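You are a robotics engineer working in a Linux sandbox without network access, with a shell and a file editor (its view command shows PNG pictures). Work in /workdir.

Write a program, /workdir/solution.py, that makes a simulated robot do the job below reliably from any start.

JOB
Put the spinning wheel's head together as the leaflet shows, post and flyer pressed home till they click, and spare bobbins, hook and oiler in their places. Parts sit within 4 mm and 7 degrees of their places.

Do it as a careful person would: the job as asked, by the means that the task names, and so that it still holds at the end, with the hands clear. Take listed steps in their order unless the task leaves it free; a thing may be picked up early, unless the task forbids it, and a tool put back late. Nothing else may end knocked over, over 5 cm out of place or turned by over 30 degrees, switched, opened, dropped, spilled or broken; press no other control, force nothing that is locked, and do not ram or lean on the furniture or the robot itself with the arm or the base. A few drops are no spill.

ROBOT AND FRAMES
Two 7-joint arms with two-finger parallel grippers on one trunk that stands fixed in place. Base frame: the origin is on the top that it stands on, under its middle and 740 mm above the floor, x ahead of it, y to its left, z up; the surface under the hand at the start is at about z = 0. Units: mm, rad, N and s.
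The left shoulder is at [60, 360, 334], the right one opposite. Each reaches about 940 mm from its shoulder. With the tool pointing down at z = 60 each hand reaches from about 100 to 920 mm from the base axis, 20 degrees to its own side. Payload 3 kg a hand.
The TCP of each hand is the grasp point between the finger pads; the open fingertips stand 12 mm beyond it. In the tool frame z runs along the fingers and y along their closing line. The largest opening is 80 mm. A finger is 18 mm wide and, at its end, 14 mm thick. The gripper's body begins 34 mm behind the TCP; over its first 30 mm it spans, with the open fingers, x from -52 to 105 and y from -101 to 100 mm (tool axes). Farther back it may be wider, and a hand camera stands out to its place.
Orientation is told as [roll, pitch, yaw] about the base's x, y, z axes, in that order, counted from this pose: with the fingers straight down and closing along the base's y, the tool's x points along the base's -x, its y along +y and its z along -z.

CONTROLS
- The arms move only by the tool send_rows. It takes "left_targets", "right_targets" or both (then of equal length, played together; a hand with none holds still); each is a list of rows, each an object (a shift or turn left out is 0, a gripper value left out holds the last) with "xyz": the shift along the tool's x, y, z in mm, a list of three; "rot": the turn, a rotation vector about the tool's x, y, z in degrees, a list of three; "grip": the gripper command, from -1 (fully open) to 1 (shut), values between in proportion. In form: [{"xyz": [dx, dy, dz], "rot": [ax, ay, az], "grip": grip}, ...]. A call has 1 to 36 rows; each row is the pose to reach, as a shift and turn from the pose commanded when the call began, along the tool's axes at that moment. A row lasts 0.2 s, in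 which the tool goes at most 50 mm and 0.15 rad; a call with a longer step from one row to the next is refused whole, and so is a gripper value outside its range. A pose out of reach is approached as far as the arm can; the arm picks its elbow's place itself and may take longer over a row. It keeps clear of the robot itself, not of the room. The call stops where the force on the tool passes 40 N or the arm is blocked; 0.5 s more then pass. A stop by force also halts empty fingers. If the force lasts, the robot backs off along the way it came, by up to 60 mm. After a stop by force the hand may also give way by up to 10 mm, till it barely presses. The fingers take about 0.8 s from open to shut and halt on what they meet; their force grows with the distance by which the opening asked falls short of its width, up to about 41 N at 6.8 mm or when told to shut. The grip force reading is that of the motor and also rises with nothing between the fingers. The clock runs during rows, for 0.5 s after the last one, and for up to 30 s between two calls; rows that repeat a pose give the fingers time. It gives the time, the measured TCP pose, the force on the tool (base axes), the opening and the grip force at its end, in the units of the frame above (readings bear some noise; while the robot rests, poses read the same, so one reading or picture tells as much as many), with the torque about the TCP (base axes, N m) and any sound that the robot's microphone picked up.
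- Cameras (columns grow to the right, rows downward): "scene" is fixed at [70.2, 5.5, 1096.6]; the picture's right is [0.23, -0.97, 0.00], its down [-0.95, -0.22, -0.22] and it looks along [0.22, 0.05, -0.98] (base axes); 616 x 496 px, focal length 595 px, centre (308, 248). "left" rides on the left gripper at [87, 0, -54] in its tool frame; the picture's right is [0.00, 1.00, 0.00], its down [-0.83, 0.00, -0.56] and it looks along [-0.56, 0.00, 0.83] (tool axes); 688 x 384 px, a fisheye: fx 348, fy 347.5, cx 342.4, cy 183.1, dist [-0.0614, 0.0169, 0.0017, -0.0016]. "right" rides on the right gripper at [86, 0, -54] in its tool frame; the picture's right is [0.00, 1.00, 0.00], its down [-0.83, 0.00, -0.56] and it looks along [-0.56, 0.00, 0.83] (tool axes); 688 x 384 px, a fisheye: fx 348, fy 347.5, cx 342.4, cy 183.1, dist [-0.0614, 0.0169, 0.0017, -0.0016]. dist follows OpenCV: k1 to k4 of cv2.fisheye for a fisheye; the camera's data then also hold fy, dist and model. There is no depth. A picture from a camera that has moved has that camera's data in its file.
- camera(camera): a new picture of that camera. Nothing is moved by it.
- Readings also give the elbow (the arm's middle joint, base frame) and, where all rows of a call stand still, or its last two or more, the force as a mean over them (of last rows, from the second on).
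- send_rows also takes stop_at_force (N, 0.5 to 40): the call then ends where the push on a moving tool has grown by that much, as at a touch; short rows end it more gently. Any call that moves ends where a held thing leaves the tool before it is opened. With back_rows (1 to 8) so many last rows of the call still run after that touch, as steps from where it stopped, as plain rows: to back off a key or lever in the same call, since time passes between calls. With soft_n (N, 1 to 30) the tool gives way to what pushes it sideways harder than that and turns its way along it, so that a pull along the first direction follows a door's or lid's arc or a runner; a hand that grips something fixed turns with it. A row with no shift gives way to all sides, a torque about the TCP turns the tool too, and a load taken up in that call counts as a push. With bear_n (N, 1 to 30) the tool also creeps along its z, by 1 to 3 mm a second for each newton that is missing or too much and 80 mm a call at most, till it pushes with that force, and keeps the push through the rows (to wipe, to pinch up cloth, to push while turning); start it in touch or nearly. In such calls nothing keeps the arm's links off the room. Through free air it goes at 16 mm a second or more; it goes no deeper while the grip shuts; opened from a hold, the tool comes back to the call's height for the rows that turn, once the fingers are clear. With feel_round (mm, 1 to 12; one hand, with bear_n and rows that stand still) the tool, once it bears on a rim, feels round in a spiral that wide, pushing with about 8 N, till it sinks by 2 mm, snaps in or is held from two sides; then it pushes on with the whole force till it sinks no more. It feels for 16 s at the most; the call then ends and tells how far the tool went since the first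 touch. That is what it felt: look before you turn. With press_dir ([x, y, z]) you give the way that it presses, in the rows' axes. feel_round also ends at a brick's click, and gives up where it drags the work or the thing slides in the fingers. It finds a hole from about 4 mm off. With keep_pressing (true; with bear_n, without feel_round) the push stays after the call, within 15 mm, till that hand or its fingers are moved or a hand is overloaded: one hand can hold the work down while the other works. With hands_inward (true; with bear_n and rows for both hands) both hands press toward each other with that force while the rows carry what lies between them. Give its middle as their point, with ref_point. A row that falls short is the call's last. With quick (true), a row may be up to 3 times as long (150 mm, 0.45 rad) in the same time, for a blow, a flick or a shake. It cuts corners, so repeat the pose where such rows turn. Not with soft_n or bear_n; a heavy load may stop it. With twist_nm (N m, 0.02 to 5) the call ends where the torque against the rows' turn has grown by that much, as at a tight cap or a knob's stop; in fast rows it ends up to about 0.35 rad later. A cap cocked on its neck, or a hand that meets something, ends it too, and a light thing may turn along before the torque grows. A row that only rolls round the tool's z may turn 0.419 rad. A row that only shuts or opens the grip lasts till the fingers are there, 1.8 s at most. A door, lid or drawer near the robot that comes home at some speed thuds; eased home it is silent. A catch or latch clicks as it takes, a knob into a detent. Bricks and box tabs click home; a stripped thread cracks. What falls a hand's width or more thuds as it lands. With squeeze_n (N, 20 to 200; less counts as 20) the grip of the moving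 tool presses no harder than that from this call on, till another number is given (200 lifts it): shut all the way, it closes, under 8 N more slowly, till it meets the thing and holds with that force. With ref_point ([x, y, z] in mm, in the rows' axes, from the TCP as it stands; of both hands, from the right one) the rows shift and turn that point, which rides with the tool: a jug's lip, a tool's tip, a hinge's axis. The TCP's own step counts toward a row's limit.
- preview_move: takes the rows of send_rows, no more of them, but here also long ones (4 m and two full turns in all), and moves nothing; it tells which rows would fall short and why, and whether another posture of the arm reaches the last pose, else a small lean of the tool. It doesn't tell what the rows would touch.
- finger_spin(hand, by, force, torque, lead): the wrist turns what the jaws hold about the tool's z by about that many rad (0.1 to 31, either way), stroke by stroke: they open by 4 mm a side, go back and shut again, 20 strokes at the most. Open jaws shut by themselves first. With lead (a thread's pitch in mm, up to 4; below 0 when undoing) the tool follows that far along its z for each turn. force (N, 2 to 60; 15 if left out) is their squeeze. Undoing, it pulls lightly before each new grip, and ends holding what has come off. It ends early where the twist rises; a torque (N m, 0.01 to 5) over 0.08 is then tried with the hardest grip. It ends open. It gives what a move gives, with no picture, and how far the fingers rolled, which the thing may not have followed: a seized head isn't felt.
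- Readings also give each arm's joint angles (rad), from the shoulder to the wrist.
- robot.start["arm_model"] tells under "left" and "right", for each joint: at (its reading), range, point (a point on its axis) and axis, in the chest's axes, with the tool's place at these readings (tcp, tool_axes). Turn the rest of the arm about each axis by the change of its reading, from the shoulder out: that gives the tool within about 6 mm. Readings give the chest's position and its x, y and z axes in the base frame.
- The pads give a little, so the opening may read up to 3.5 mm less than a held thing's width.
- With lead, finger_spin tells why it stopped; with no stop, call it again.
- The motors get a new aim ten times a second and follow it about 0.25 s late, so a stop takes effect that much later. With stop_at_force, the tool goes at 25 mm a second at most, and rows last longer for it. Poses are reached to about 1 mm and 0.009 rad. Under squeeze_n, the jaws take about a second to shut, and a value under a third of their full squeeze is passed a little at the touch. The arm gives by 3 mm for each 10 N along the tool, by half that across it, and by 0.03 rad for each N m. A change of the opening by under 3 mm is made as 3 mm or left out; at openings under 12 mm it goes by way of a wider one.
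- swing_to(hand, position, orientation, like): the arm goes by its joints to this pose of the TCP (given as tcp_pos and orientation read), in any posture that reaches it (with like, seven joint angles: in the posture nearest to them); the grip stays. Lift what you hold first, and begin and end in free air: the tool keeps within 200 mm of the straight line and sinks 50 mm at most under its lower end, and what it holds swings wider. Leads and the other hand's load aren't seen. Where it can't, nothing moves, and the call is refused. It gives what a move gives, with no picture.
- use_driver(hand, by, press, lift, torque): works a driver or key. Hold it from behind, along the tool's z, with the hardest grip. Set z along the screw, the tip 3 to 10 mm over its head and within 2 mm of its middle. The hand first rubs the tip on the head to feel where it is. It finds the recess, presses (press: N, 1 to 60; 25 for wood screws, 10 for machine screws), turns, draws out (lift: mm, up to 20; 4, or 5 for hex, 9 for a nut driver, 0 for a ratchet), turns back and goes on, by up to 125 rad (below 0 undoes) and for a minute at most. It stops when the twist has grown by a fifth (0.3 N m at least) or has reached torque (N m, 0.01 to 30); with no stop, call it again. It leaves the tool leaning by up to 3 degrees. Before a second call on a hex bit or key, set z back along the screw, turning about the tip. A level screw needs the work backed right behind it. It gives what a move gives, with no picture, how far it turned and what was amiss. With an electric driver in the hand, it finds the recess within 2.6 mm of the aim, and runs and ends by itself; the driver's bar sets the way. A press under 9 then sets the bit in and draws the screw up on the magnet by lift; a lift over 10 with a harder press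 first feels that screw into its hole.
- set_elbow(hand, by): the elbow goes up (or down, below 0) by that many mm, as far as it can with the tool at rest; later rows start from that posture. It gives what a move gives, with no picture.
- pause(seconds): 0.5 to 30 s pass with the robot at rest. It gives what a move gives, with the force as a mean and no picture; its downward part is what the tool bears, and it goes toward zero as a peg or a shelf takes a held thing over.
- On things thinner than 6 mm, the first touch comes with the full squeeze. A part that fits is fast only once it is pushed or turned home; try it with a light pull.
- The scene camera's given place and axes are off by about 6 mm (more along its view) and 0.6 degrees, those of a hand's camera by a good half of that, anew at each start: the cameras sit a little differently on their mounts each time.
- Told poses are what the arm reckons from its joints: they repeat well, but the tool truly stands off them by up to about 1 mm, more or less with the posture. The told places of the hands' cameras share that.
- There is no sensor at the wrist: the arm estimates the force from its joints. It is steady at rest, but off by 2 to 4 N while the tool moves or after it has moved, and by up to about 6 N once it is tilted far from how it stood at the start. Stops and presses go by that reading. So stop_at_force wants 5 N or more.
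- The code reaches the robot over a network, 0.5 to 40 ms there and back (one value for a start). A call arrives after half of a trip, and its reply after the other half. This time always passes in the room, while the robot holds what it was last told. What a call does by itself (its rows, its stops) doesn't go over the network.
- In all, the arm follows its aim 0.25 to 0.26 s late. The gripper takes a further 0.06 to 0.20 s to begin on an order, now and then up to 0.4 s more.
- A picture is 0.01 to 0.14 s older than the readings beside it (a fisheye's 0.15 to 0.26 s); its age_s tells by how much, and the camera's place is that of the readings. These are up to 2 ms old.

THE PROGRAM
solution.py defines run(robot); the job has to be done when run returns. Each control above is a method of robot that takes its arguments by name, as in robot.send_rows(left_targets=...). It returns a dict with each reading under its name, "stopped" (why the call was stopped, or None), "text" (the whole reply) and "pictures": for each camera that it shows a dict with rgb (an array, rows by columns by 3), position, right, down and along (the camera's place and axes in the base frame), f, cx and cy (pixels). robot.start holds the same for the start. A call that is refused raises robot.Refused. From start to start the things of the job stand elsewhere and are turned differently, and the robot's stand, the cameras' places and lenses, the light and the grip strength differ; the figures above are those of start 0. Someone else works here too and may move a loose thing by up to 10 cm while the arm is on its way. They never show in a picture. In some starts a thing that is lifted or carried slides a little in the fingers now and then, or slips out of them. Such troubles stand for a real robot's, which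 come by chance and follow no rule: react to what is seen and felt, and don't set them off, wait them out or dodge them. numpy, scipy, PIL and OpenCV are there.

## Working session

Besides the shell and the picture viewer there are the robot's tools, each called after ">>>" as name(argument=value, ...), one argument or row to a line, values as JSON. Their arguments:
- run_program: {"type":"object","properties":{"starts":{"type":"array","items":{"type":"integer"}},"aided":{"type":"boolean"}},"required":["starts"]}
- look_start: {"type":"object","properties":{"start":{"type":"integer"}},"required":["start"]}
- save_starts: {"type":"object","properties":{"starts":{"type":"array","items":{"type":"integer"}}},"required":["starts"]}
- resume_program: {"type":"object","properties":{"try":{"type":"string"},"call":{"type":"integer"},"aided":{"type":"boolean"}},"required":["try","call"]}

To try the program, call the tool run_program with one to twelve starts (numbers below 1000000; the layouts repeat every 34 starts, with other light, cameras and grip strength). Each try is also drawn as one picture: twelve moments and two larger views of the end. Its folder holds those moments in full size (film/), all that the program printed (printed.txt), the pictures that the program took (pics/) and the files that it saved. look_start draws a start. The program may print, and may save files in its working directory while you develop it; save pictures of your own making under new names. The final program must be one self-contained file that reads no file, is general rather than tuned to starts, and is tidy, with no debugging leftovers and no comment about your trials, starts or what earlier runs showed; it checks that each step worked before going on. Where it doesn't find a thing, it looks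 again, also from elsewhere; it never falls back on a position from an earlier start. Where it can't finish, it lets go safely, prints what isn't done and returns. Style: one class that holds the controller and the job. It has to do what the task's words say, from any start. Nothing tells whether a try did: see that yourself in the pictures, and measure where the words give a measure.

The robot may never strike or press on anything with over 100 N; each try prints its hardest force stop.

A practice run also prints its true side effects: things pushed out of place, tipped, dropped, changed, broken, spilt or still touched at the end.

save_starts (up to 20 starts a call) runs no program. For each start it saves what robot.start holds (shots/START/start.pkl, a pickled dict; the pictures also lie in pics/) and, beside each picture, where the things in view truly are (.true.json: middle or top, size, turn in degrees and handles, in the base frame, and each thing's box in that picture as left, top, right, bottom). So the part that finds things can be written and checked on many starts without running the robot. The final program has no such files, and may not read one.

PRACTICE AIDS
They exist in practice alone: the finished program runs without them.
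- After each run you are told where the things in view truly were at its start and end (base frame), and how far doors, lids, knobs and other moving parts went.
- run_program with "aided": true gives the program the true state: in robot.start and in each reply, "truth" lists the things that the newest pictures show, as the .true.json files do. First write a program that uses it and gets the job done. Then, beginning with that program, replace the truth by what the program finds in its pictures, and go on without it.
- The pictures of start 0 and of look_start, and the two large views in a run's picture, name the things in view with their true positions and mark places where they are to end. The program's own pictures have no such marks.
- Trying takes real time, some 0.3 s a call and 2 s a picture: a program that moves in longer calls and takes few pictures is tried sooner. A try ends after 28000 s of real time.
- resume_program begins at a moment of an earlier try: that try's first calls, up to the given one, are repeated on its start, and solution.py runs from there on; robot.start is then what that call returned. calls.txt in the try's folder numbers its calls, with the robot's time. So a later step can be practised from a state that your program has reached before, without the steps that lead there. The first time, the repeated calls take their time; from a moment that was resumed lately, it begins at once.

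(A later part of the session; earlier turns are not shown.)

```bash
cd /workdir/my; cat src/6_see.py src/6_tfind.py
```

```text
    # ------------------------------------------------------------ seeing

    def snap(self, camera):
        """Take a picture, and keep with it how the hands stood."""
        view = read_picture(self.robot.camera(camera=camera)['pictures'][camera])
        view.camera, view.tint = camera, tints(view.rgb)
        if camera not in self.table_tint:
            self.table_tint[camera] = table_tint(view.rgb)
        if camera in HANDS:
            self.arms[camera].tool = view.told @ inverse(CAMERA_MOUNT)
        view.tools = {hand: arm.tool for hand, arm in self.arms.items()}
        view.holds = {hand: (arm.width, arm.load, arm.grip) for hand, arm in self.arms.items()}
        view.links = {hand: link_poses(arm, arm.joints) for hand, arm in self.arms.items()}
        return view

    def bodies(self, view, without=()):
        """The solids that may hide something in a view, in lists with their poses."""
        placed = [(np.eye(4), ROOM[2:])] + [(T, MODELS[name].solids) for name, T in self.at.items() if name not in without]
        for hand, (width, load, grip) in view.holds.items():
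            if 'fingers' not in without:
                placed.append((view.tools[hand], HAND_BODY + finger_solids(width + 1)))
            if load and load not in without:
                placed.append((view.tools[hand] @ grip, MODELS[load].solids))
            if hand != view.camera:
                placed.append((view.tools[hand], CAMERA_BODY))
                placed += [(shift(*c), [rod(-r, r, r, 'robot')]) for c, r in zip(arm_balls(hand, view.links[hand])[0], ARM_BALLS[:, 4])]
        return placed

    def viewpoints(self, arms, points, distance, without=(), unlike=(), facing=None, partner=RESTING, beside=None):
        """Stations from which a hand's camera sees the points, from another side than the views `unlike`."""
        middle = points.mean(0)
        sides = [Z] + [spot(turn(Z, a + e) @ turn(Y, e), Z) for e in (20, 38, 56, 72) for a in range(0, 360, 30)]
        eyes = np.array([frame(middle + d * side, -side, X + 0.01 * Y) @ turn(Z, roll) @ turn(X, -3)
                         for d in (distance, 1.3 * distance) for side in sides for roll in range(0, 360, 45)])
        tools = eyes @ inverse(CAMERA_MOUNT)
        lean = angle(tools[:, :3, 2], -Z)
        eyes, tools, lean = eyes[lean < 62], tools[lean < 62], lean[lean < 62]
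        sight = spot(eyes) - middle
        costs = (lean / 60) ** 2 + 3 * (np.linalg.norm(sight, axis=1) / distance - 1)
        costs += (angle(sight, Z) / 49 if facing is None else angle(sight, facing) / 30) ** 2
        for view in unlike:
            costs += 3 * np.maximum(1 - angle(sight, spot(view.told) - middle) / 45, 0)
            costs += 1.5 * np.maximum(1 - angle(tools[:, :3, 0], view.tools['left' if view.camera == 'scene' else view.camera][:3, 0]) / 100, 0)
        seen = carry(inverse(eyes), points)
        across, down = (np.degrees(np.arctan2(seen[..., i], seen[..., 2])) for i in (0, 1))
        costs += 8 * np.mean((np.abs(across) > 48) | (down < -26) | (down > 15), 1)
        covers = self.obstacles(without, [(beside.tool, HAND_BODY + CAMERA_BODY + finger_solids(beside.width))] if beside else [])
        places, index = np.unique(spot(eyes).round(), axis=0, return_inverse=True)
        costs += 8 * np.array([hidden(covers, eye, points, 6).mean() for eye in places])[index.ravel()]
        return merge(*(self.stations(arm, tools[:, None], costs, self.tool_balls(arm.width, arm.load, arm.grip),
                                     self.obstacles(), 25, partner) for arm in arms), key=lambda station: station.cost)

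    def eye(self, view):
        return view.told @ self.mount[view.camera]

    def traced(self, view, eye, model, T, blockers, spacing=1.5):
        """The visible outline of a model at a pose: points in the camera's axes, pixels, normals, runs, weights."""
        to_camera = inverse(eye) @ T
        origin = spot(inverse(to_camera))
        middle = np.mean([s.pose[:3, 3] for s in model.solids], 0)
        line = outline(model, origin, spacing * np.linalg.norm(origin - middle) / view.focal[0])
        seen = carry(to_camera, line.points)
        pixels, normals = drawn(view, seen, line.outward @ to_camera[:3, :3].T, line.along @ to_camera[:3, :3].T)
        keep = in_picture(view, pixels) & (seen[:, 2] > 10)
        cores = [s._replace(half=s.half - 0.3 * s.fillet) for s in model.solids]
        keep[keep] = ~hidden(pack([(np.eye(4), cores)]), origin, line.points[keep], 2.5)
        keep[keep] = ~hidden(blockers, eye[:3, 3], carry(T, line.points[keep]), 2.5)
        return SimpleNamespace(points=line.points[keep], seen=seen[keep], pixels=pixels[keep], normals=normals[keep],
                               outward=line.outward[keep], along=line.along[keep], run=line.run[keep], weight=line.weight[keep])

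    def fit(self, items, views, reaches=(5, 3, 2, 1.5), calibrate=False):
        """Move the items until their outlines lie on the edges in the views, and tell in each how well they do."""
        cameras = sorted({view.camera for view in views}) if calibrate else []
        holders = [item.hand for item in items if item.hand]
        sigma = [item.sigma for item in items] + [MOUNT_SIGMA] * len(cameras)
        sigma += [TOOL_SIGMA * (len(views) > 1 and view.camera not in holders) * (1 + len(holders)) for view in views]
        sigma = np.maximum(np.concatenate(sigma), 1e-6)
        state = np.zeros(len(sigma))
        state[6 * len(items):6 * (len(items) + len(cameras))] = np.ravel([untwist(self.mount[c]) for c in cameras])
        starts = [item.pose for item in items]
        for reach in reaches:
            rows, misses, weights, owners = [], [], [], []
            self.dbg = []  #DBG
            for v, view in enumerate(views):
                wobble = 6 * (len(items) + len(cameras) + v)
                for i, item in enumerate(items):
                    rides = item.hand == view.camera
                    eye = self.eye(view) @ (np.eye(4) if rides else twist(state[wobble:wobble + 6]))
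                    holder = view.tools[item.hand] if item.hand else np.eye(4)
                    line = self.traced(view, eye, item.model, holder @ item.pose, pack(self.bodies(view, item.names)))
                    if len(line.run) < 8:
                        continue
                    miss, clear = nearest_edges(view, line.pixels, line.normals, line.run, reach)
                    slope = np.stack([np.sum((project(view, line.seen + 0.1 * a) - line.pixels) * line.normals, 1)
                                      for a in (X, Y, Z)], 1) / 0.1
                    J = np.zeros((len(miss), len(state)))
                    to_axes = inverse(holder @ item.axes) @ eye
                    push = slope @ to_axes[:3, :3].T
                    J[:, 6 * i:6 * i + 6] = np.c_[push, np.cross(carry(to_axes, line.seen), push)]
                    by_camera = -np.c_[slope, np.cross(line.seen, slope)]
                    if not rides:
                        J[:, wobble:wobble + 6] = by_camera
                    if calibrate:
                        k = 6 * (len(items) + cameras.index(view.camera))
                        J[:, k:k + 6] = by_camera
                    rows.append(J)
                    misses.append(miss)
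                    nearness = 1 if item.focus is None else 2 / (1 + np.sum((line.points - item.focus) ** 2, 1) / 30 ** 2)
                    weights.append(np.c_[line.weight * nearness, clear])
                    owners.append(np.full((len(miss), 2), (i, v)))
                    self.dbg.append((v, i, line, miss, clear, slope))  #DBG
            if not rows:
                for item in items:
                    item.support = item.count = item.evidence = 0
                return
            J, miss, weight, owner = (np.concatenate(a) for a in (rows, misses, weights, owners))
            change = np.zeros(len(state))
            for scale in (0.8 * reach, 0.5 * reach, 0.35 * reach, 0.3 * reach):
                w = 0.25 * weight.prod(1) / (1 + ((miss - J @ change) / scale) ** 2) ** 2
                normal = (J.T * w) @ J + np.diag(sigma ** -2)
                change = np.linalg.solve(normal, (J.T * w) @ miss - state / sigma ** 2)
            state += change
            for i, item in enumerate(items):
                item.pose = item.axes @ twist(state[6 * i:6 * i + 6]) @ inverse(item.axes) @ starts[i]
            for c, camera in enumerate(cameras):
                self.mount[camera] = twist(state[6 * (len(items) + c):][:6])
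        on_edge = weight.prod(1) * (np.abs(miss - J @ change) < 1.0)
        for i, item in enumerate(items):
            mine = owner[:, 0] == i
            hits, counts = (np.bincount(owner[mine, 1], values[mine], len(views)) for values in (on_edge, weight[:, 0]))
            item.count, item.support, item.evidence = counts.sum(), hits.sum() / max(counts.sum(), 1), np.mean((hits + 15) / (counts + 30))
    # ------------------------------------------------------------ finding

    def group(self, name):
        return [name] + [part for part, (carrier, _) in self.on.items() if carrier == name]

    def model_of(self, name, parts=None):
        """The model of a thing with all that it carries, or with some of those parts."""
        parts = self.group(name)[1:] if parts is None else parts
        return combined([(np.eye(4), MODELS[name])] + [(self.on[part][1], MODELS[part]) for part in parts])

    def move(self, name, pose):
        """Note a new pose of a thing, and with it those of the parts that it carries."""
        self.at[name] = pose
        self.at.update({part: pose @ self.on[part][1] for part in self.group(name)[1:]})

    def forget(self, name):
        for thing in self.group(name):
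            self.at.pop(thing, None)

    def points_of(self, name):
        return carry(self.at[name], fill(MODELS[name].solids, 30)[:, :3])

    def overhead(self, views, masks, grid, stuff, z):
        """For each view a map of how much the spots at a height look like a stuff, and one of how well it shows them."""
        maps = []
        for view, mask in zip(views, masks):
            points = (spot(inverse(self.eye(view)), (0, 0, z)) + grid @ self.eye(view)[:2, :3]).astype(np.float32)
            pixels = project(view, points)
            tint = sample(np.dstack([view.tint - self.table_tint[view.camera], mask.astype(np.float32)]), pixels)
            weight = in_picture(view, pixels) * (1 - tint[..., 2]) * view.focal[0] ** 2 / np.sum(points ** 2, -1)
            maps.append((likeness(tint[..., :2], stuff), np.minimum(weight, 2)))
        return np.float32(maps).swapaxes(0, 1)

    def matches(self, name, views, area, level, without):
        """Where in an area the colours in the views best match a thing that rests at a level: scores, rests and poses."""
        model = self.model_of(name)
        size = np.ptp(fill(model.solids, 9)[:, :3], axis=0).max() + 18
        cell = float(np.clip(size / 30, 3, 8))
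        grid, found = chart(area, cell), []
        if not grid.size:
            return found
        masks = [silhouettes(view, self.eye(view), self.bodies(view, without) + [(np.eye(4), self.keep_out)]) for view in views]
        for tilt, roll in RESTS[name]:
            rest = resting(model, tilt, roll)
            layers = template(model, rest, cell)
            maps = [self.overhead(views, masks, grid, stuff, level + z) for stuff, z, _, _ in layers]
            maps = [np.sum(like * weight, 0) / (weight.sum(0) + 0.08) for like, weight in maps]
            is_round = tilt % 180 == 0 and all(s.round for s in model.solids)
            for yaw in (0,) if is_round else range(0, 360, 6 if size > 200 else 12):
                score = 0
                for (_, _, points, weights), like in zip(layers, maps):
                    cells = np.rint(points @ turn(Z, yaw)[:2, :2].T / cell).astype(int)
                    span = np.abs(cells).max()
                    kernel = np.zeros((2 * span + 1,) * 2, np.float32)
                    np.add.at(kernel, tuple((cells + span).T), weights)
                    score = score + cv2.filter2D(like, -1, kernel, borderType=cv2.BORDER_CONSTANT)
                peaks = np.argwhere((score == cv2.dilate(score, np.ones((9, 9)))) & (score > 0.1))
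                found += [(score[i, k], (tilt, roll, level), shift(*grid[i, k], level) @ turn(Z, yaw) @ rest) for i, k in peaks]
        return found

    def guesses(self, name, views, area):
        """Likely poses of a thing, each with its score and with whether it is raised: a part may lie on the base or a board."""
        group, model = self.group(name), self.model_of(name)
        inner = fill(model.solids, 9)[:, :3]
        size = np.ptp(inner, axis=0).max() + 18
        tops = [top for top in TOPS if top in self.at and name in PARTS]
        found = self.matches(name, views, area, 0, group)
        for top in tops:
            near = np.array([np.clip(span, *limits) for span, limits in zip(around(self.points_of(top), size / 2), area)])
            found += [match for share in (0.5, 1) for match in self.matches(name, views, near, share * TOPS[top], group + tops)]
        ground = pack([(self.at[top], MODELS[top].solids) for top in tops])
        known, kept = self.obstacles(group if name in PARTS else self.at), []
        for score, rest, T in sorted(found, key=lambda match: -match[0])[:900]:
            rivals = [np.linalg.norm(carry(T, inner) - points, axis=1).max() for _, other, points, _ in kept if other == rest]
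            if len(rivals) < (3 if rest[2] else 4) and min(rivals, default=size) > 0.45 * size:
                pose = settled(model, T, ground) if rest[2] else T
                rise = spot(pose, middle_of(model))[2] - spot(T, middle_of(model))[2]
                on_table = all(low + 15 < v < high - 15 for v, (low, high) in zip(spot(pose, middle_of(model)), self.top))
                if on_table and -0.8 * rest[2] <= rise < 14 and distances(known, carry(pose, inner)).min() > -3:
                    kept.append((score, rest, carry(T, inner), pose))
        return [(score, pose, rest[2] > 0) for score, rest, _, pose in kept if score > 0.5 * kept[0][0]]

    def find(self, name, views, area=None, expected=()):
        """The poses in which some views may show a thing with what it carries, as matched items, the best first."""
        model, items = self.model_of(name), []
        guesses = self.guesses(name, views, area or self.top)
        guesses += [(1.3 * guesses[0][0] if guesses else 0.4, pose, raised) for pose, raised in expected]
        for score, T, raised in guesses:
            middle = spot(T, middle_of(model))
            item = sought(self.group(name), model, T, (8, 8, 2 * raised, 3 * raised, 3 * raised, 8), shift(*middle))
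            shown = self.showing(middle, views)
            blur = 6 * shown[-1].focal[0] / np.linalg.norm(spot(shown[-1].told) - middle) * (1 if name in PARTS else 2)
            self.fit([item], shown, np.geomspace(max(blur, 3), 1.8, 5))
            item.rating = np.sqrt(score) * item.support * item.count / (item.count + 25) * (1 - 0.1 * raised)
            item.raised = raised
            items.append(item)
        return sorted((item for item in items if item.rating > 0.12), key=lambda item: -item.rating)

    def glimpse(self, name, views):
        """Note the best match for a thing, if there is a fair one."""
        for item in self.find(name, views)[:1]:
            if item.rating > 0.15:
                self.move(name, item.pose)
        return name in self.at

    def showing(self, point, views):
        """The three views that show a point largest."""
        def size(view):
            seen = spot(inverse(self.eye(view)), point)
            return in_picture(view, project(view, seen), 10) * view.focal[0] / np.linalg.norm(seen)
        return sorted(views, key=size)[-3:]

    def calibrate(self, views):
        """Match the large things and the cameras' places on their mounts together."""
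        names = [*TOPS, 'red bobbin', 'green bobbin']
        items = [sought([name], MODELS[name], self.at[name], (15, 15, 0, 0, 0, 3), shift(*spot(self.at[name]))) for name in names]
        self.fit(items, views, (12, 8, 5, 3, 2, 1.5), calibrate=True)
        for name, item in zip(TOPS, items):
            self.move(name, item.pose)

    def map_table(self, views):
        """Find how far the table reaches, and fence off the leaflets and whatever else is not of this job."""
        cell, self.keep_out = 10, []
        grid = chart(TABLE, cell)
        masks = [silhouettes(view, self.eye(view), self.bodies(view)) for view in views]
        like, weight = self.overhead(views, masks, grid, 'table', 0)
        bare = np.max(like * (weight > 0.05), 0) > 0.5
        sides = grid[0, ndimage.binary_opening(bare, np.ones((5, 3))).any(0), 1]
        self.top = TABLE[0], (sides.min(), sides.max() + cell)
        other = ~bare & (weight.max(0) > 0.1) & (grid[..., 1] > sides.min()) & (grid[..., 1] < sides.max() - 30)
        paper = np.max(self.overhead(views, masks, grid, 'paper', 0)[0] * (weight > 0.05), 0) > 0.5
        sheets, count = ndimage.label(ndimage.binary_opening(ndimage.binary_closing(other & paper, np.ones((3, 3))), np.ones((3, 3))))
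        for label in range(1, count + 1):
            sheet = sheets == label
            columns = np.flatnonzero(sheet.any(0))
            x, y = grid[np.argmax(sheet[:, columns], 0), columns].T
            if len(columns) > 15 and np.median(x) > 350:
                slope, offset = theilslopes(x, y)[:2]
                ends = np.array([(offset + slope * v - cell, v, 0) for v in y[np.abs(x - offset - slope * y) < 2 * cell][[0, -1]]])
                self.keep_out += easel(frame(ends.mean(0), Z, (1, -slope, 0)), np.linalg.norm(ends[1] - ends[0]) + 3 * cell)
        things = self.obstacles(room=ROOM[2:])
        other &= distances(things, np.c_[grid.reshape(-1, 2), np.full(other.size, 10)]).min(1).reshape(other.shape) > 15
        blobs, _ = ndimage.label(ndimage.uniform_filter((other & (grid[..., 0] > 100)).astype(float), 8) > 0.72)
        for label in np.flatnonzero(np.bincount(blobs.ravel()) > 75)[1:]:
            middle, (length, width), yaw = cv2.minAreaRect(grid[blobs == label])
            self.keep_out.append(slab(length + 70, width + 70, 105, 'other', at=shift(*middle) @ turn(Z, yaw)))
        self.dbg_map = bare, other, paper  #DBG

    def sweep(self, second=False):
        """Views from high above all along the table; a second sweep takes them from other places."""
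        views = []
        for hand, y, roll in SWEEP:
            arm = self.arms[hand]
            options = [(ahead, up, more) for ahead in (0, 40, 80) for up in (0, 50) for more in (0, 20, -20)]
            tools = np.array([frame((330 + ahead + 50 * second, y + 120 * second, 470 + up), -Z, Y) @ turn(Z, roll + more)
                              for ahead, up, more in options]) @ inverse(CAMERA_MOUNT)
            costs = np.abs(options) @ (1 / 40, 1 / 50, 1 / 10)
            with suppress(Setback):
                if not arm.load:
                    self.reach(self.stations(arm, tools[:, None], costs, self.tool_balls(arm.width), self.obstacles(), 20))
                    views.append(self.snap(hand))
        return views + [self.snap('scene')]

    def look(self, points, distance, unlike=(), arms=None, without=()):
        """A view of some points from a free hand."""
        arms = arms or [arm for arm in self.arms.values() if not arm.load]
        return self.snap(self.reach(self.viewpoints(arms, points, distance, without, unlike)).arm.hand)

    def survey(self):
        """Find all things, and learn how the cameras sit."""
        self.on = {part: (board, T) for board, seats in SEATS.items() for part, T in seats.items()}
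        self.keep_out = [box((0, 800), (-2000, 2000), (0, 170), 'other'), box((470, 800), (-2000, 2000), (0, 280), 'other')]
        views, unknown = [], self.keep_out
        for second in (False, True):
            self.keep_out = unknown
            views += self.sweep(second)
            self.keep_out = []
            if all([name in self.at or self.glimpse(name, views) for name in TOPS]):
                break
        else:
            raise Setback('the base or a board is not to be seen')
        self.calibrate(views)
        self.map_table(views)
        loose = [name for name in PARTS if name not in self.on]
        for name in loose:
            self.glimpse(name, views)
        for hand, board in (('right', 'bobbin board'), ('left', 'spindle board')):
            close = []
            for name in ('base', board, 'base'):
                with suppress(Setback):
                    close.append(self.look(self.points_of(name), 250, close, [self.arms[hand]], self.group(name)))
            views += close
        self.calibrate(views)
        self.map_table(views)
        for name in loose:
            with suppress(Setback):
                self.locate(name, views)

    def inspect(self, name, item, views):
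        """Look at a match from close by, from up to three sides; give the best match there, and add the views to the others."""
        close = []
        for count in range(3):
            self.move(name, item.pose)
            points = self.points_of(name)
            with suppress(Setback):
                close.append(self.look(points, 200 if name in PARTS else 300, close, without=self.group(name)))
            self.forget(name)
            if close:
                item = next(iter(self.find(name, close, around(points, 30), [(item.pose, item.raised)])), None)
            if not item or (count and not 0.6 * SURE < item.rating < SURE) or (item.rating > 1.4 * SURE and not item.raised):
                break
        views += close
        return item

    def locate(self, name, views=()):
        """Find a thing and make sure of it from close by, going on to further views until it is found."""
        expected = [(self.at[name], name in PARTS)] if name in self.at and not views else []
        last = spot(self.at[name]) if name in self.at else self.lost_at
        if name in PARTS and not views and np.linalg.norm(last - spot(self.at['base'], mouth(name))) < 170:
            expected += [(self.place_of(name) @ short_of(name, mm), True) for mm in range(0, PARTS[name].entry if name in ON_AXLE else 1, 10)]
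        self.on.pop(name, None)
        self.forget(name)
        views, tried, best = list(views), [], None
        for attempt in range(5):
            if attempt > 2:
                views += self.sweep(attempt > 3)
            elif attempt or not views:
                with suppress(Setback):
                    views.append(self.look(last * (1, 1, 0) + (110 + 50 * attempt) * np.array([X, Y, -X, -Y]), 330 + 50 * attempt, views[-2:]))
            for item in self.find(name, views, None, expected)[:2] if views else ():
                middle = spot(item.pose, middle_of(item.model))
                if all(np.linalg.norm(middle - other) > 25 for other in tried) and (item.rating > 0.2 or attempt > 1):
                    tried.append(middle)
                    item = self.inspect(name, item, views)
                    if item and (not best or item.rating > best.rating):
                        best = item
                    if best and best.rating > SURE:
                        break
            if best and best.rating > SURE - 0.025 * attempt:
                return self.move(name, best.pose)
        if name in TOPS:
            self.move(name, expected[0][0])
        raise Setback(f'the {name} is not to be found')
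```

```bash
cd /workdir/my; cat src/7_handle.py
```

```text
    # ------------------------------------------------------------ planning

    def place_of(self, name):
        return self.at['base'] @ PLACES[name]

    def tilt_costs(self, tools):
        tilt = angle(tools[:, :3, 2], -Z)
        return np.where(tilt < 100, (tilt / 70) ** 2, np.inf)

    def pick_paths(self, name, hold, poses):
        """For each pose of a part the tool's paths to it and their costs; the fourth pose of a path grips it."""
        turns = PARTS[name].turns
        turns = np.vstack([turns, FLIP @ turns]) if name in REVERSIBLE else turns
        tools = (poses[:, None] @ turns @ (hold.pose if hold.askew is None else hold.askew)).reshape(-1, 4, 4)
        return np.stack([tools @ shift(z=-back) for back in (55, 35, 15, 0)] + [shift(z=45) @ tools], 1), self.tilt_costs(tools)

    def pick_stations(self, arm, name, hold):
        return self.stations(arm, *self.pick_paths(name, hold, self.at[name][None]), self.tool_balls(opening(hold)), self.obstacles(), 0.3)

    def place_stations(self, arm, name, hold):
        """Stations from which a part can be put in its place; at the fifth pose of their paths it is let go."""
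        places = self.place_of(name) @ PARTS[name].turns
        tools = [places @ short_of(name, mm) @ hold.pose for mm in np.linspace(PARTS[name].entry + LEAD_IN, hold.early, 5)]
        paths = np.stack(tools + [tools[-1] @ shift(z=-away) for away in (20, 50)], 1)
        return self.stations(arm, paths, self.tilt_costs(paths[:, 0]), self.tool_balls(hold.width + 8), self.obstacles([name]), 0.3)

    def push_stations(self, arm, face, way, without, partner=RESTING):
        """Stations from which shut fingertips push the middle of a face `way` mm along its z."""
        tips = np.vstack([ANY_ROLL @ turn(Y, side * tilt) @ shift(9 * side, 0, -12) for tilt in (10, 30, 50, 70, 85) for side in (1, -1)])
        paths = np.stack([shift(z=45) @ face @ shift(z=-20) @ tips] + [face @ shift(z=z) @ tips for z in np.linspace(-20, way, 4)], 1)
        return self.stations(arm, paths, 0.3 * self.tilt_costs(paths[:, 0]), self.tool_balls(0), self.obstacles(without), 3, partner)

    def whorl_stations(self, arm, partner=RESTING):
        """Stations from which a hand pushes the spindle home and keeps it there."""
        out = max(-spot(inverse(self.place_of('spindle')) @ self.at['spindle'])[2], 0)
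        return self.push_stations(arm, self.place_of('spindle') @ shift(z=-WHORL - out), out, ['spindle'], partner)

    def backings(self, station):
        """Stations from which the other hand backs the spindle while a part is threaded on from this one."""
        return self.whorl_stations(self.other(station.arm), station.joints[[0, 4, 6]])

    def placings(self, name, grasps):
        """For grasps (cost, arm, hold), the ways to put a part in its place, the best first."""
        def crossing(arm):
            return 3 * max(-self.at['base'][1, 0] * np.sign(arm.shoulder[1]), 0) if name in THREADED else 0

        way_in = np.array([self.place_of(name) @ short_of(name, mm) for mm in np.linspace(0, PARTS[name].entry + LEAD_IN, 8)])
        balls = fill(MODELS[name].solids, 9)
        if clearance(self.obstacles([name, *self.group('base')]), carry(way_in, balls[:, :3]), balls[:, 3]).min() < 1:
            return
        found = [(cost + station.cost + crossing(arm), hold, station) for cost, arm, hold in grasps if hold.early is not None
                 for station in islice(self.place_stations(arm, name, hold), 6 if name in THREADED else 3)]
        unbacked = []
        for _, hold, station in sorted(found, key=lambda way: way[0])[:48]:
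            if name not in THREADED or next(self.backings(station), None):
                yield hold, station
            elif name != 'flyer':
                unbacked.append((hold, station))
        yield from unbacked

    def grasps(self, name):
        """The hands and holds that can take a part, each with its cost."""
        picks = [(next(self.pick_stations(arm, name, hold), None), hold) for arm in self.arms.values() for hold in PARTS[name].holds]
        return [(pick.cost + hold.cost, pick.arm, hold) for pick, hold in picks if pick]

    def fitting_grasps(self, name):
        """The hands and holds with which a part can be put in its place, wherever it lies now."""
        for hold in PARTS[name].holds:
            for arm in self.arms.values():
                for _, station in islice(self.placings(name, [(0, arm, hold)]), 1):
                    yield hold.cost + station.cost, arm, hold

    def free_poses(self, name, fall):
        """Some poses with room about them in which to let a part go, on the bare table, the base or a board; without a fall, steady ones."""
        others = self.obstacles([name], room=ROOM[1:])
        grid = chart(((120, 640), (max(self.top[1][0] + 100, -600), min(self.top[1][1] - 100, 650))), 20).reshape(-1, 2)
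        grid = np.c_[grid, np.zeros(len(grid))]
        grid = grid[distances(others, grid + 15 * Z).min(1) > 45]
        spots = list(grid[self.random.permutation(len(grid))[:60]])
        spots += [spot(self.at[carrier], point) for carrier, points in CLEARINGS.items() if carrier in self.at for point in 3 * points]
        poses, balls = [], fill(MODELS[name].solids)
        for tilt, roll in sorted({*RESTS[name], (0, 0)}) if fall == FALLS[-1] else RESTS[name]:
            if fall or tilt in STEADY.get(name, (tilt,)):
                rest = resting(MODELS[name], tilt, roll)
                poses += [shift(*point) @ turn(Z, self.random.uniform(0, 360)) @ rest for point in spots]
        poses = np.array(poses)
        return shift(z=fall) @ poses[clearance(others, carry(shift(z=14) @ poses, balls[:, :3]), balls[:, 3]) > 12]

    def detour(self, name, grasps, wanted, fall, clear_of=None):
        """A grasp and a resting pose by way of which a part can be taken anew with one of the wanted grasps."""
        if not grasps:
            raise NoPlan(f'no hand can take the {name}')
        poses, solids, before = self.free_poses(name, fall), self.obstacles([name]), self.at.get(name)
        if clear_of is not None:
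            poses = poses[np.linalg.norm(spot(poses) - clear_of, axis=1) > 200]
        grasps = [(cost, arm, hold._replace(askew=None), hold) for cost, arm, hold in sorted(grasps, key=lambda grasp: grasp[0])[:12]]

        def costs(cost, arm, hold, *_):
            paths, tilts = self.pick_paths(name, hold, poses)
            return cost + self.screen(arm, paths[:, [0, 3]], tilts, self.tool_balls(opening(hold)), solids, 0.3).reshape(len(poses), -1).min(1)

        def best(options, table, i):
            for k in np.argsort(table[:, i])[:3]:
                if np.isfinite(table[k, i]) and next(self.pick_stations(options[k][1], name, options[k][2]), None):
                    return options[k]

        put, get = (np.array([costs(*grasp) for grasp in options]).reshape(-1, len(poses)) for options in (grasps, wanted))
        total = put.min(0) + (get.min(0) if wanted else 0) - 0.3 * np.log1p(np.isfinite(get).sum(0))
        try:
            for i in np.argsort(total)[:min(np.isfinite(total).sum(), 30)]:
                self.at[name] = poses[i]
                grasp = best(grasps, put, i)
                if grasp and (not wanted or best(wanted, get, i)):
                    return grasp[1], grasp[3], poses[i]
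        finally:
            self.forget(name)
            if before is not None:
                self.at[name] = before
        raise NoPlan(f'there is nowhere to set the {name} down')

    def better_base(self, name, grasps):
        """A pose near by to which the base can slide, and in which a part can be put in its place."""
        def awkward(T):
            return max(np.linalg.norm(spot(T) - spot(self.first_base)).round(), 40), -distances(TRUNK, spot(T @ PLACES[name])[None]).min()

        now, balls = self.at['base'], fill(MODELS['base'].solids, 9)
        others = self.obstacles(self.group('base'), room=ROOM[1:])
        snug = min(clearance(others, carry(now[None], balls[:, :3]), balls[:, 3])[0] - 1, 6)
        poses = [shift(*way) @ self.first_base @ turn(Z, yaw) for far in (20, 40, 65, 90) for yaw in (0, 11, -11, 22, -22)
                 for way in far * ANY_ROLL[::3, :3, 0]]
        try:
            for T in sorted(poses, key=awkward):
                slide = np.array([between(now, T, share) for share in (0.25, 0.5, 0.75, 1)])
                if clearance(others, carry(slide, balls[:, :3]), balls[:, 3]).min() > snug:
                    self.move('base', T)
                    if any(self.placings(name, grasps) if grasps else self.fitting_grasps(name)):
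                        return T
        finally:
            self.move('base', now)
        raise NoPlan(f'no hand can bring the {name} to its place')

    def blockers(self, name):
        """The loose parts close to a part, each with the grasps that the part would allow without it."""
        for other in PARTS:
            if other in self.at and other != name and other not in self.group('base'):
                if np.linalg.norm(spot(self.at[other]) - spot(self.at[name])) < 170:
                    pose = self.at.pop(other)
                    grasps = self.grasps(name)
                    self.at[other] = pose
                    yield other, grasps
```

```bash
cd /workdir/my; sed -n 1,240p src/8_do.py
```

```text
    # ------------------------------------------------------------ taking and setting down

    def refit(self, name, views):
        """Match the base or a board anew; it counts as shifted only if that matches better."""
        pose, model = levelled(self.at[name]), self.model_of(name)
        still, shifted = (sought(self.group(name), model, pose, (far, far, 0.2, 0.05, 0.05, far / 2.5), pose) for far in (0.6, 5))
        self.fit([still], views, (3.5, 2, 1.5))
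        self.fit([shifted], views, (16, 10, 6, 3.5, 2, 1.5))
        item = shifted if shifted.support > 1.12 * still.support + 0.04 and shifted.count > 60 else still
        if item.count > 60 and item.support < SEEN:
            return False
        self.move(name, item.pose)
        return True

    def track_base(self, views):
        """Match the base anew; if it is no longer about where it was, look for it."""
        if not self.refit('base', views):
            self.draw_back()
            self.locate('base')
            raise Setback('the base had moved')

    def match_held(self, arm, views, sideways):
        """The best match of a held part; only a view from the side shows how it has slid or turned between the fingers."""
        end_on = abs(arm.grip[:3, 2] @ unit(spot(CAMERA_MOUNT))) > 0.93
        slide, lean = (3, 4) if sideways else (1.2, 0.02 if end_on else 1.2)
        sag, items = -unit(arm.tool[2, :3] * (1, 0, 1)), []
        for slid, turned in product((0, 5, 10), (0, 4, -4, 9, -9, 16, -16, 25, -25)):
            pose = shift(*slid * sag) @ turn(Y, turned) @ arm.grip
            items.append(sought([arm.load], MODELS[arm.load], pose, (slide, 0.4, slide, 0.5, lean, 0.5), np.eye(4), arm.hand))
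            self.fit(items[-1:], views, (10, 6, 3.5, 2, 1.5))
            if not sideways or items[0].evidence > 0.65:
                break
        return max(items, key=lambda item: item.evidence * (1.1 if item is items[0] else 1))

    def watch(self, arm):
        """Views from a hand, and from the other one if it stands by."""
        other = self.other(arm)
        return [self.snap(each.hand) for each in ((arm, other) if other.watching or other.way_out else (arm,))]

    def take_aim(self, arm):
        """Match a held part and the base about its way in, each against the other; tell whether the part matched well."""
        name, views = arm.load, self.watch(arm)
        self.track_base(views)
        match, parts, pairs = self.match_held(arm, views, self.other(arm).watching), GOES_ON.get(name, []), []
        for offset in [(0, 0), *2.2 * ANY_ROLL[::4, :2, 0]]:
            pose = levelled(self.at['base']) @ shift(*offset)
            base = sought(['base', *parts], self.model_of('base', parts), pose, (2, 2, 0.6, 0.1, 0.1, 0.3), pose @ shift(*mouth(name)))
            base.focus = mouth(name)
            pairs.append((copy(match), base))
            self.fit(pairs[-1], views, (6, 4, 3, 2, 1.5))
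        held, base = max(pairs, key=lambda pair: (pair[0].evidence + pair[1].evidence) * (1.05 if pair is pairs[0] else 1))
        if base.support > SEEN:
            self.move('base', base.pose)
        if held.support > SEEN:
            arm.grip = held.pose
        slip = untwist(arm.grip @ arm.hold.pose)
        if np.linalg.norm(slip[:3]) > 7 or np.degrees(np.linalg.norm(slip[3:])) > 8:
            arm.hold = arm.hold._replace(pose=inverse(arm.grip))
            raise Setback(f'the {name} has shifted in the fingers')
        return held.support > 1.3 * SEEN

    def recheck(self, name, view):
        """Match a part anew from close by; if it is not there, look for its board or for itself."""
        board, before = self.on.get(name, (None,))[0], self.at[name]
        if not board or self.refit(board, [view]):
            item = sought([name], MODELS[name], self.at[name], (3, 3, 0.5, 0.7, 0.7, 3), shift(*spot(self.at[name])))
            self.fit([item], [view], (4, 2.5, 1.5) if board else (9, 6, 3.5, 2, 1.5))
            if item.support > SEEN:
                self.at[name] = item.pose
            if item.evidence > SEEN:
                return
        if board:
            self.locate(board)
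        if not board or np.linalg.norm(spot(self.at[name]) - spot(before)) < 4:
            self.locate(name)
        raise Setback(f'the {name} had moved')

    def take(self, arm, name, hold):
        path, before = self.reach(self.pick_stations(arm, name, hold), width=opening(hold)).path, self.at[name]
        self.recheck(name, self.snap(arm.hand))
        path = self.at[name] @ inverse(before) @ path
        arm.aim, arm.way_out = arm.tool, [path[0]]
        self.send(arm, path[1:3])
        arm.aim = arm.tool
        self.send(arm, [path[3]], stop_at_force=10)
        miss = spot(inverse(arm.tool) @ path[3])
        if np.linalg.norm(miss) > 3:
            self.give_up_grip(arm, name, f'the fingers met something beside the {name}')
        self.jaws(arm, 0, squeeze_n=PARTS[name].squeeze)
        if not -4 < arm.width - hold.width < (2 if hold.askew is None else 14):
            self.jaws(arm, opening(hold))
            self.give_up_grip(arm, name, f'the fingers did not close on the {name}')
        miss = spot(inverse(arm.tool) @ path[3])
        arm.load, arm.hold, arm.grip = name, hold._replace(askew=None), shift(miss[0], 0, miss[2]) @ inverse(hold.pose)
        self.on.pop(name, None)
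        self.forget(name)
        arm.way_out = [path[4]]
        self.withdraw(arm)
        if arm.width > hold.width + 2:
            self.jaws(arm, 0, squeeze_n=PARTS[name].squeeze)
        if arm.width > hold.width + 2:
            self.send(arm, [path[3]], stop_at_force=8)
            self.let_go(arm, 25)
            self.give_up_grip(arm, name, f'the {name} sat askew in the fingers')

    def give_up_grip(self, arm, name, reason):
        """Draw back from a part that the fingers missed, and see how it lies now."""
        self.withdraw(arm)
        if name not in self.on:
            self.locate(name)
        raise Setback(reason)

    def withdraw(self, arm):
        way, arm.way_out = arm.way_out, []
        if way and self.send(arm, way):
            raise Setback(f'the {arm.hand} hand was stopped as it drew back')

    def let_go(self, arm, clear):
        name, arm.load = arm.load, None
        self.jaws(arm, min(arm.hold.width + clear, 80))
        self.at[name] = arm.tool @ arm.grip
        arm.way_out = [arm.aim @ shift(z=-50)]

    def set_down(self, arm, pose, fall):
        """Put what a hand holds down in a pose, from which it may fall a little."""
        name, self.at[arm.load] = arm.load, pose
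        stations = list(islice(self.pick_stations(arm, name, arm.hold), 4))
        self.forget(name)
        path = self.reach(station._replace(path=station.path[[4, 3]], joints=station.joints[[4, 3]]) for station in stations).path
        arm.way_out = [path[0]]
        self.send(arm, [shift(z=14) @ path[1]])
        self.send(arm, [shift(z=-1.5) @ path[1]], step=2, stop_at_force=6)
        self.let_go(arm, 14)
        self.at[name] = shift(z=-fall) @ path[1] @ inverse(arm.hold.pose)
        self.withdraw(arm)
        self.recheck(name, self.snap(arm.hand))

    def drag(self, name, handle, holds, pose):
        """Grip a thing by a handle and draw it to another pose without lifting it."""
        change, ways = pose @ inverse(self.at[name]), []
        for hold in holds:
            tools = self.at[handle] @ PARTS[handle].turns @ hold.pose
            paths = np.stack([tools @ shift(z=-55), tools @ shift(z=-20), tools], 1)
            for arm in self.arms.values():
                balls, others = self.tool_balls(opening(hold)), self.obstacles(self.group(name))
                for station in islice(self.stations(arm, paths, self.tilt_costs(tools), balls, self.obstacles(), 0.3), 3):
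                    onward = change @ station.path[::-1]
                    way = follow(arm, station.joints[-1], onward)
                    if way is not None and self.at_ease(arm, way, others, RESTING):
                        ways.append(station._replace(index=hold))
        station = self.reach(sorted(ways, key=lambda station: station.cost), width=opening(holds[0]))
        arm, before = station.arm, self.at['base']
        self.track_base([self.snap(arm.hand)])
        path = self.at['base'] @ inverse(before) @ station.path
        arm.aim, arm.way_out = arm.tool, [path[0]]
        if self.send(arm, path[1:], stop_at_force=12):
            raise Setback(f'the fingers met something beside the {handle}')
        self.jaws(arm, 0, squeeze_n=200)
        gripped = arm.width > station.index.width - 4
        if gripped:
            self.send(arm, [pose @ inverse(self.at[name]) @ path[2]], step=6, stop_at_force=20)
            self.move(name, arm.tool @ inverse(path[2]) @ self.at[name])
        self.jaws(arm, opening(station.index))
        arm.way_out = [arm.aim @ shift(z=-55)]
        self.withdraw(arm)
        if not gripped:
            raise Setback(f'the fingers did not close on the {handle}')

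    def move_aside(self, name, grasps, wanted, fall=0, clear_of=None):
        """Set a part down elsewhere, taking it first unless it is in a hand."""
        arm, hold, pose = self.detour(name, grasps, wanted, fall, clear_of)
        if not arm.load:
            self.take(arm, name, hold)
        self.set_down(arm, pose, fall)

    def make_way(self, name, grasps):
        """Change something so that a part can be brought to its place: move a part in the way, the part itself or the base."""
        def clear_away(other, fall=0):
            self.move_aside(other, self.grasps(other), list(self.fitting_grasps(other)), fall, spot(self.at[name]))

        def shift_base(grasps):
            if 'post' not in self.group('base'):
                raise NoPlan(f'no hand can bring the {name} to its place')
            self.drag('base', 'post', POST_HANDLES, self.better_base(name, grasps))

        wanted = list(self.fitting_grasps(name))
        if not wanted:
            return shift_base(None)
        blockers = [(other, freed) for other, freed in self.blockers(name) if len(freed) > len(grasps)]
        remedies = [partial(clear_away, other) for other, freed in blockers if any(self.placings(name, freed))]
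        remedies += [partial(self.move_aside, name, grasps, wanted)] + [partial(clear_away, other) for other, _ in blockers]
        remedies += [partial(self.move_aside, name, grasps, wanted, FALLS[1])] + [partial(shift_base, grasps)] * bool(grasps)
        remedies += [partial(self.move_aside, name, grasps, [], fall) for fall in FALLS]
        self.first_that_works(remedies, f'no hand can take the {name}')

    def first_that_works(self, steps, complaint):
        for step in steps:
            with suppress(NoPlan):
                return step()
        raise NoPlan(complaint)

    def lay_aside(self, arm):
        """Set down what a hand holds, if possible so that it can be taken anew for its place."""
        if arm.load:
            steps = [partial(self.move_aside, arm.load, [(0, arm, arm.hold)], wanted, fall)
                     for fall in FALLS for wanted in (list(self.fitting_grasps(arm.load)), [])]
            self.first_that_works(steps, f'there is nowhere to set the {arm.load} down')

    def fetch(self, name):
        """Get a part into a hand in such a way that it can be put in its place."""
        for _ in range(4):
            grasps = self.grasps(name)
            for hold, station in islice(self.placings(name, grasps), 1):
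                self.take(station.arm, name, hold)
                return station.arm
            self.make_way(name, grasps)
        raise Setback(f'there is no way to bring the {name} to its place')

    # ------------------------------------------------------------ putting in place

    def back_spindle(self, stations, beside):
        """Push the spindle home with shut fingertips and leave them there."""
        station = self.reach(stations, beside, 0)
        arm = station.arm
        arm.way_out = [station.path[1], station.path[0]]
        self.send(arm, [station.path[1]])
        self.send(arm, [station.path[-1]], step=6)
        self.on['spindle'] = 'base', PLACES['spindle']
        self.move('base', self.at['base'])

    def observe(self, station):
        """Bring the other hand to where it sees a held part and its way in from the side, if it can get there."""
        arm, other = station.arm, self.other(station.arm)
        part, goal, heights = arm.tool @ arm.grip, spot(self.at['base'], mouth(arm.load)), fill(MODELS[arm.load].solids)[:, 2]
        points = np.vstack([carry(part, np.linspace(heights.min() * Z, heights.max() * Z, 6)),
                            np.linspace(spot(part, PARTS[arm.load].tip * Z), goal, 5)[:-1]])
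        side = arm.tool[:3, 1] * np.sign(arm.tool[:3, 1] @ (other.shoulder - goal)) + 0.6 * Z
        for distance in (210, 350):
            with suppress(Setback):
                self.reach(self.viewpoints([other], points, distance, facing=side, partner=station.joints[[0, 4, 6]], beside=arm), True)
```

```bash
cd /workdir/my; sed -n 241,460p src/8_do.py
```

```text
                other.watching = True
                return

    def sight(self, station, wary):
        """Take aim; when wary, or when the part does not look as it should, with the other hand watching."""
        arm, other = station.arm, self.other(station.arm)
        if wary or not self.take_aim(arm):
            if not other.watching and not other.way_out:
                self.observe(station)
            self.take_aim(arm)

    def enter(self, arm, roll, offsets):
        """Feel a held part's tip into its hole or onto its pin; give the pose in which it will be home, or None."""
        name, entry = arm.load, PARTS[arm.load].entry
        for offset in offsets:
            goal = self.place_of(name) @ roll @ shift(*offset)
            before, within = (goal @ short_of(name, mm) @ inverse(arm.grip) for mm in (entry + 4, entry - 8))
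            if not self.send(arm, [before], stop_at_force=12):
                self.send(arm, [within], step=2, stop_at_force=7)
            went = np.linalg.norm(spot(arm.tool) - spot(within)) < 3
            if went and name in ON_AXLE:
                place = self.place_of(name)
                self.track_base(self.watch(arm))
                went = abs(spot(inverse(place) @ self.place_of(name))[2]) < 3
            if went:
                return goal
            self.send(arm, [before])
        return None

    def press_home(self, arm, way, most, backer=None):
        """Push on in short steps until the part clicks; a hand that backs it pushes back."""
        for _ in range(16):
            if self.clicked or -arm.force @ way > most or self.send(arm, [shift(*1.5 * way) @ arm.aim]):
                break
            if backer and not self.clicked and -arm.force @ way > 4:
                self.send(backer, [shift(*-way) @ backer.aim])
        if not self.clicked:
            raise Setback(f'the {arm.load} did not click')

    def ease_off(self, arm, way):
        """Take the push off a part."""
        for _ in range(3):
            if -arm.force @ way > 4:
                self.send(arm, [shift(*0.3 * (arm.force @ way) * way) @ arm.aim])

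    def share_end_play(self, arm, way):
        """Pull the flyer lightly till the whorl bears on the post, then leave the spindle's end play on both sides of it."""
        self.send(arm, [shift(*-5.5 * way) @ arm.tool], step=2)
        self.withdraw(self.other(arm))
        self.send(arm, [shift(*2.7 * way) @ arm.aim])

    def line_up(self, arm):
        """Bring a held part before its place and aim it, with the other hand behind the spindle if it is to go on that."""
        name, self.other(arm).watching = arm.load, False
        station = self.reach(station for _, station in self.placings(name, [(0, arm, arm.hold)]))
        if name not in THREADED or self.setbacks:
            self.sight(station, self.setbacks or name in ('post', 'spindle'))
        if name in THREADED:
            try:
                self.back_spindle(self.backings(station), True)
            except NoPlan:
                if name == 'flyer':
                    self.park(arm)
                    self.back_spindle(self.backings(station), True)
                    self.reach([station], beside=True)
            self.take_aim(arm)
        return station

    def find_way_in(self, arm, station):
        """Go by sight, then by feel, until the tip of a held part is in; give the pose in which the part will be home."""
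        name = arm.load
        for attempt, offsets in enumerate(PROBES):
            if attempt:
                self.sight(station, True)
            if name in ON_AXLE and not self.other(arm).way_out:
                offsets = self.random.permutation(offsets)[:1]
            arm.aim, arm.way_out = arm.tool, [station.path[0]]
            goal = self.enter(arm, PARTS[name].turns[station.index], offsets)
            if goal is not None:
                return goal
        raise Setback(f'the {name} did not find its way in')

    def put(self, arm):
        """Bring the part in a hand to its place and let it go there."""
        name, hold, other = arm.load, arm.hold, self.other(arm)
        station = self.line_up(arm)
        self.clicked = False
        goal = self.find_way_in(arm, station)
        way, on_axle = -short_of(name, 1)[2, 3] * goal[:3, 2], name in ON_AXLE
        end = goal @ short_of(name, hold.early) @ inverse(arm.grip)
        self.send(arm, [end if hold.early or on_axle else shift(*2 * way) @ end], step=4, stop_at_force=9)
        if name == 'post':
            self.press_home(arm, way, 34)
        elif name == 'flyer':
            self.press_home(arm, way, 28, other)
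            self.share_end_play(arm, way)
        elif (spot(end) - spot(arm.tool)) @ way > 4:
            raise Setback(f'the {name} stuck on its way in')
        self.withdraw(other)
        if not on_axle:
            self.ease_off(arm, way)
        self.let_go(arm, 8)
        self.withdraw(arm)
        for part in THREADED[:THREADED.index(name)] if name in THREADED else ():
            if spot(inverse(PLACES[part]) @ self.on[part][1])[2] > hold.early:
                self.on[part] = 'base', PLACES[part] @ short_of(part, hold.early)
        self.on[name] = 'base', PLACES[name] @ short_of(name, hold.early * on_axle)
        self.move('base', self.at['base'])

    def in_place(self, name, view):
        """Whether a view shows a part in its place."""
        if not self.refit('base', [view]):
            return False
        item = sought([name], MODELS[name], self.at[name], (0.5, 0.5, 3, 1, 1, 0.1), self.at[name])
        self.fit([item], [view], (5, 3, 2, 1.5))
        return item.support > SEEN and abs(spot(inverse(self.at[name]) @ item.pose)[2]) < 4

    def confirm(self, name, arm):
        """Make sure that a part is where it was put, looking again from elsewhere if need be."""
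        views = [self.snap(arm.hand)]
        for _ in range(2):
            if self.in_place(name, views[-1]):
                return
            with suppress(Setback):
                views.append(self.look(self.points_of(name), 200, views, without=[name]))
        if not self.in_place(name, views[-1]):
            self.locate('base')
            self.locate(name)
            if not self.has_arrived(name):
                raise Setback(f'the {name} did not stay in its place')

    def has_arrived(self, name):
        """Whether a part that was looked for is in its place, or so far along the axle that it can be pushed home."""
        off = inverse(self.place_of(name)) @ self.at[name]
        short = short_of(name, 1)[2, 3] * off[2, 3]
        allowed = PARTS[name].entry - 12 if name in ON_AXLE else 4
        if np.hypot(*off[:2, 3]) < 4 and angle(off[:3, 2], Z) < 7 and -4 < short < allowed:
            if self.clicked or name not in ('post', 'flyer'):
                self.on[name] = 'base', PLACES[name] @ short_of(name, max(short, 0) * (name in ON_AXLE))
        return name in self.group('base')

    def assemble(self, name):
        """Put a part in its place, going on from whatever a setback has left."""
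        for arm in self.arms.values():
            if arm.load and (arm.load != name or not any(self.placings(name, [(0, arm, arm.hold)]))):
                self.lay_aside(arm)
            elif self.setbacks % 3 == 2:
                with suppress(NoPlan):
                    self.lay_aside(arm)
        holders = {arm.load: arm for arm in self.arms.values()}
        for part in PARTS:
            if part not in self.at and part not in holders:
                self.locate(part)
        if name in holders or not self.has_arrived(name):
            arm = holders.get(name) or self.fetch(name)
            self.put(arm)
            self.confirm(name, arm)

    def seat_spindle(self):
        """If the spindle stands out, push it home by its whorl, or else draw it home by its tip."""
        if spot(inverse(PLACES['spindle']) @ self.on['spindle'][1])[2] < -1:
            try:
                self.back_spindle(merge(*(self.whorl_stations(arm) for arm in self.arms.values()), key=lambda s: s.cost), False)
                self.draw_back()
            except NoPlan:
                self.drag('spindle', 'spindle', SHAFT_HANDLES, self.place_of('spindle'))
                self.on['spindle'] = 'base', PLACES['spindle']

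    # ------------------------------------------------------------ the whole job

    def draw_back(self):
        for arm in self.arms.values():
            with suppress(Setback):
                self.withdraw(arm)

    def see_to(self, name):
        """Put one part in its place; after a setback try again."""
        for self.setbacks in range(9):
            try:
                if name not in self.group('base'):
                    self.assemble(name)
                if 'spindle' in self.group('base'):
                    self.seat_spindle()
                return
            except (Setback, self.robot.Refused) as trouble:
                print(f'Setback with the {name}: {trouble}.')
                self.draw_back()
        raise Setback(f'the {name} could not be put in its place')

    def work(self):
        try:
            self.survey()
            self.first_base = self.at['base']
            for name in PARTS:
                self.see_to(name)
        except (Setback, self.robot.Refused) as trouble:
            print(f'Stopped: {trouble}.')
        for step, arm in product((self.withdraw, self.lay_aside, self.make_room), self.arms.values()):
            with suppress(Setback, self.robot.Refused):
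                step(arm)
        missing = [name for name in PARTS if name not in self.group('base')]
        print('Not done: ' + ', '.join(missing) + '.' if missing else 'The head is put together.')


def run(robot):
    Job(robot).work()
```

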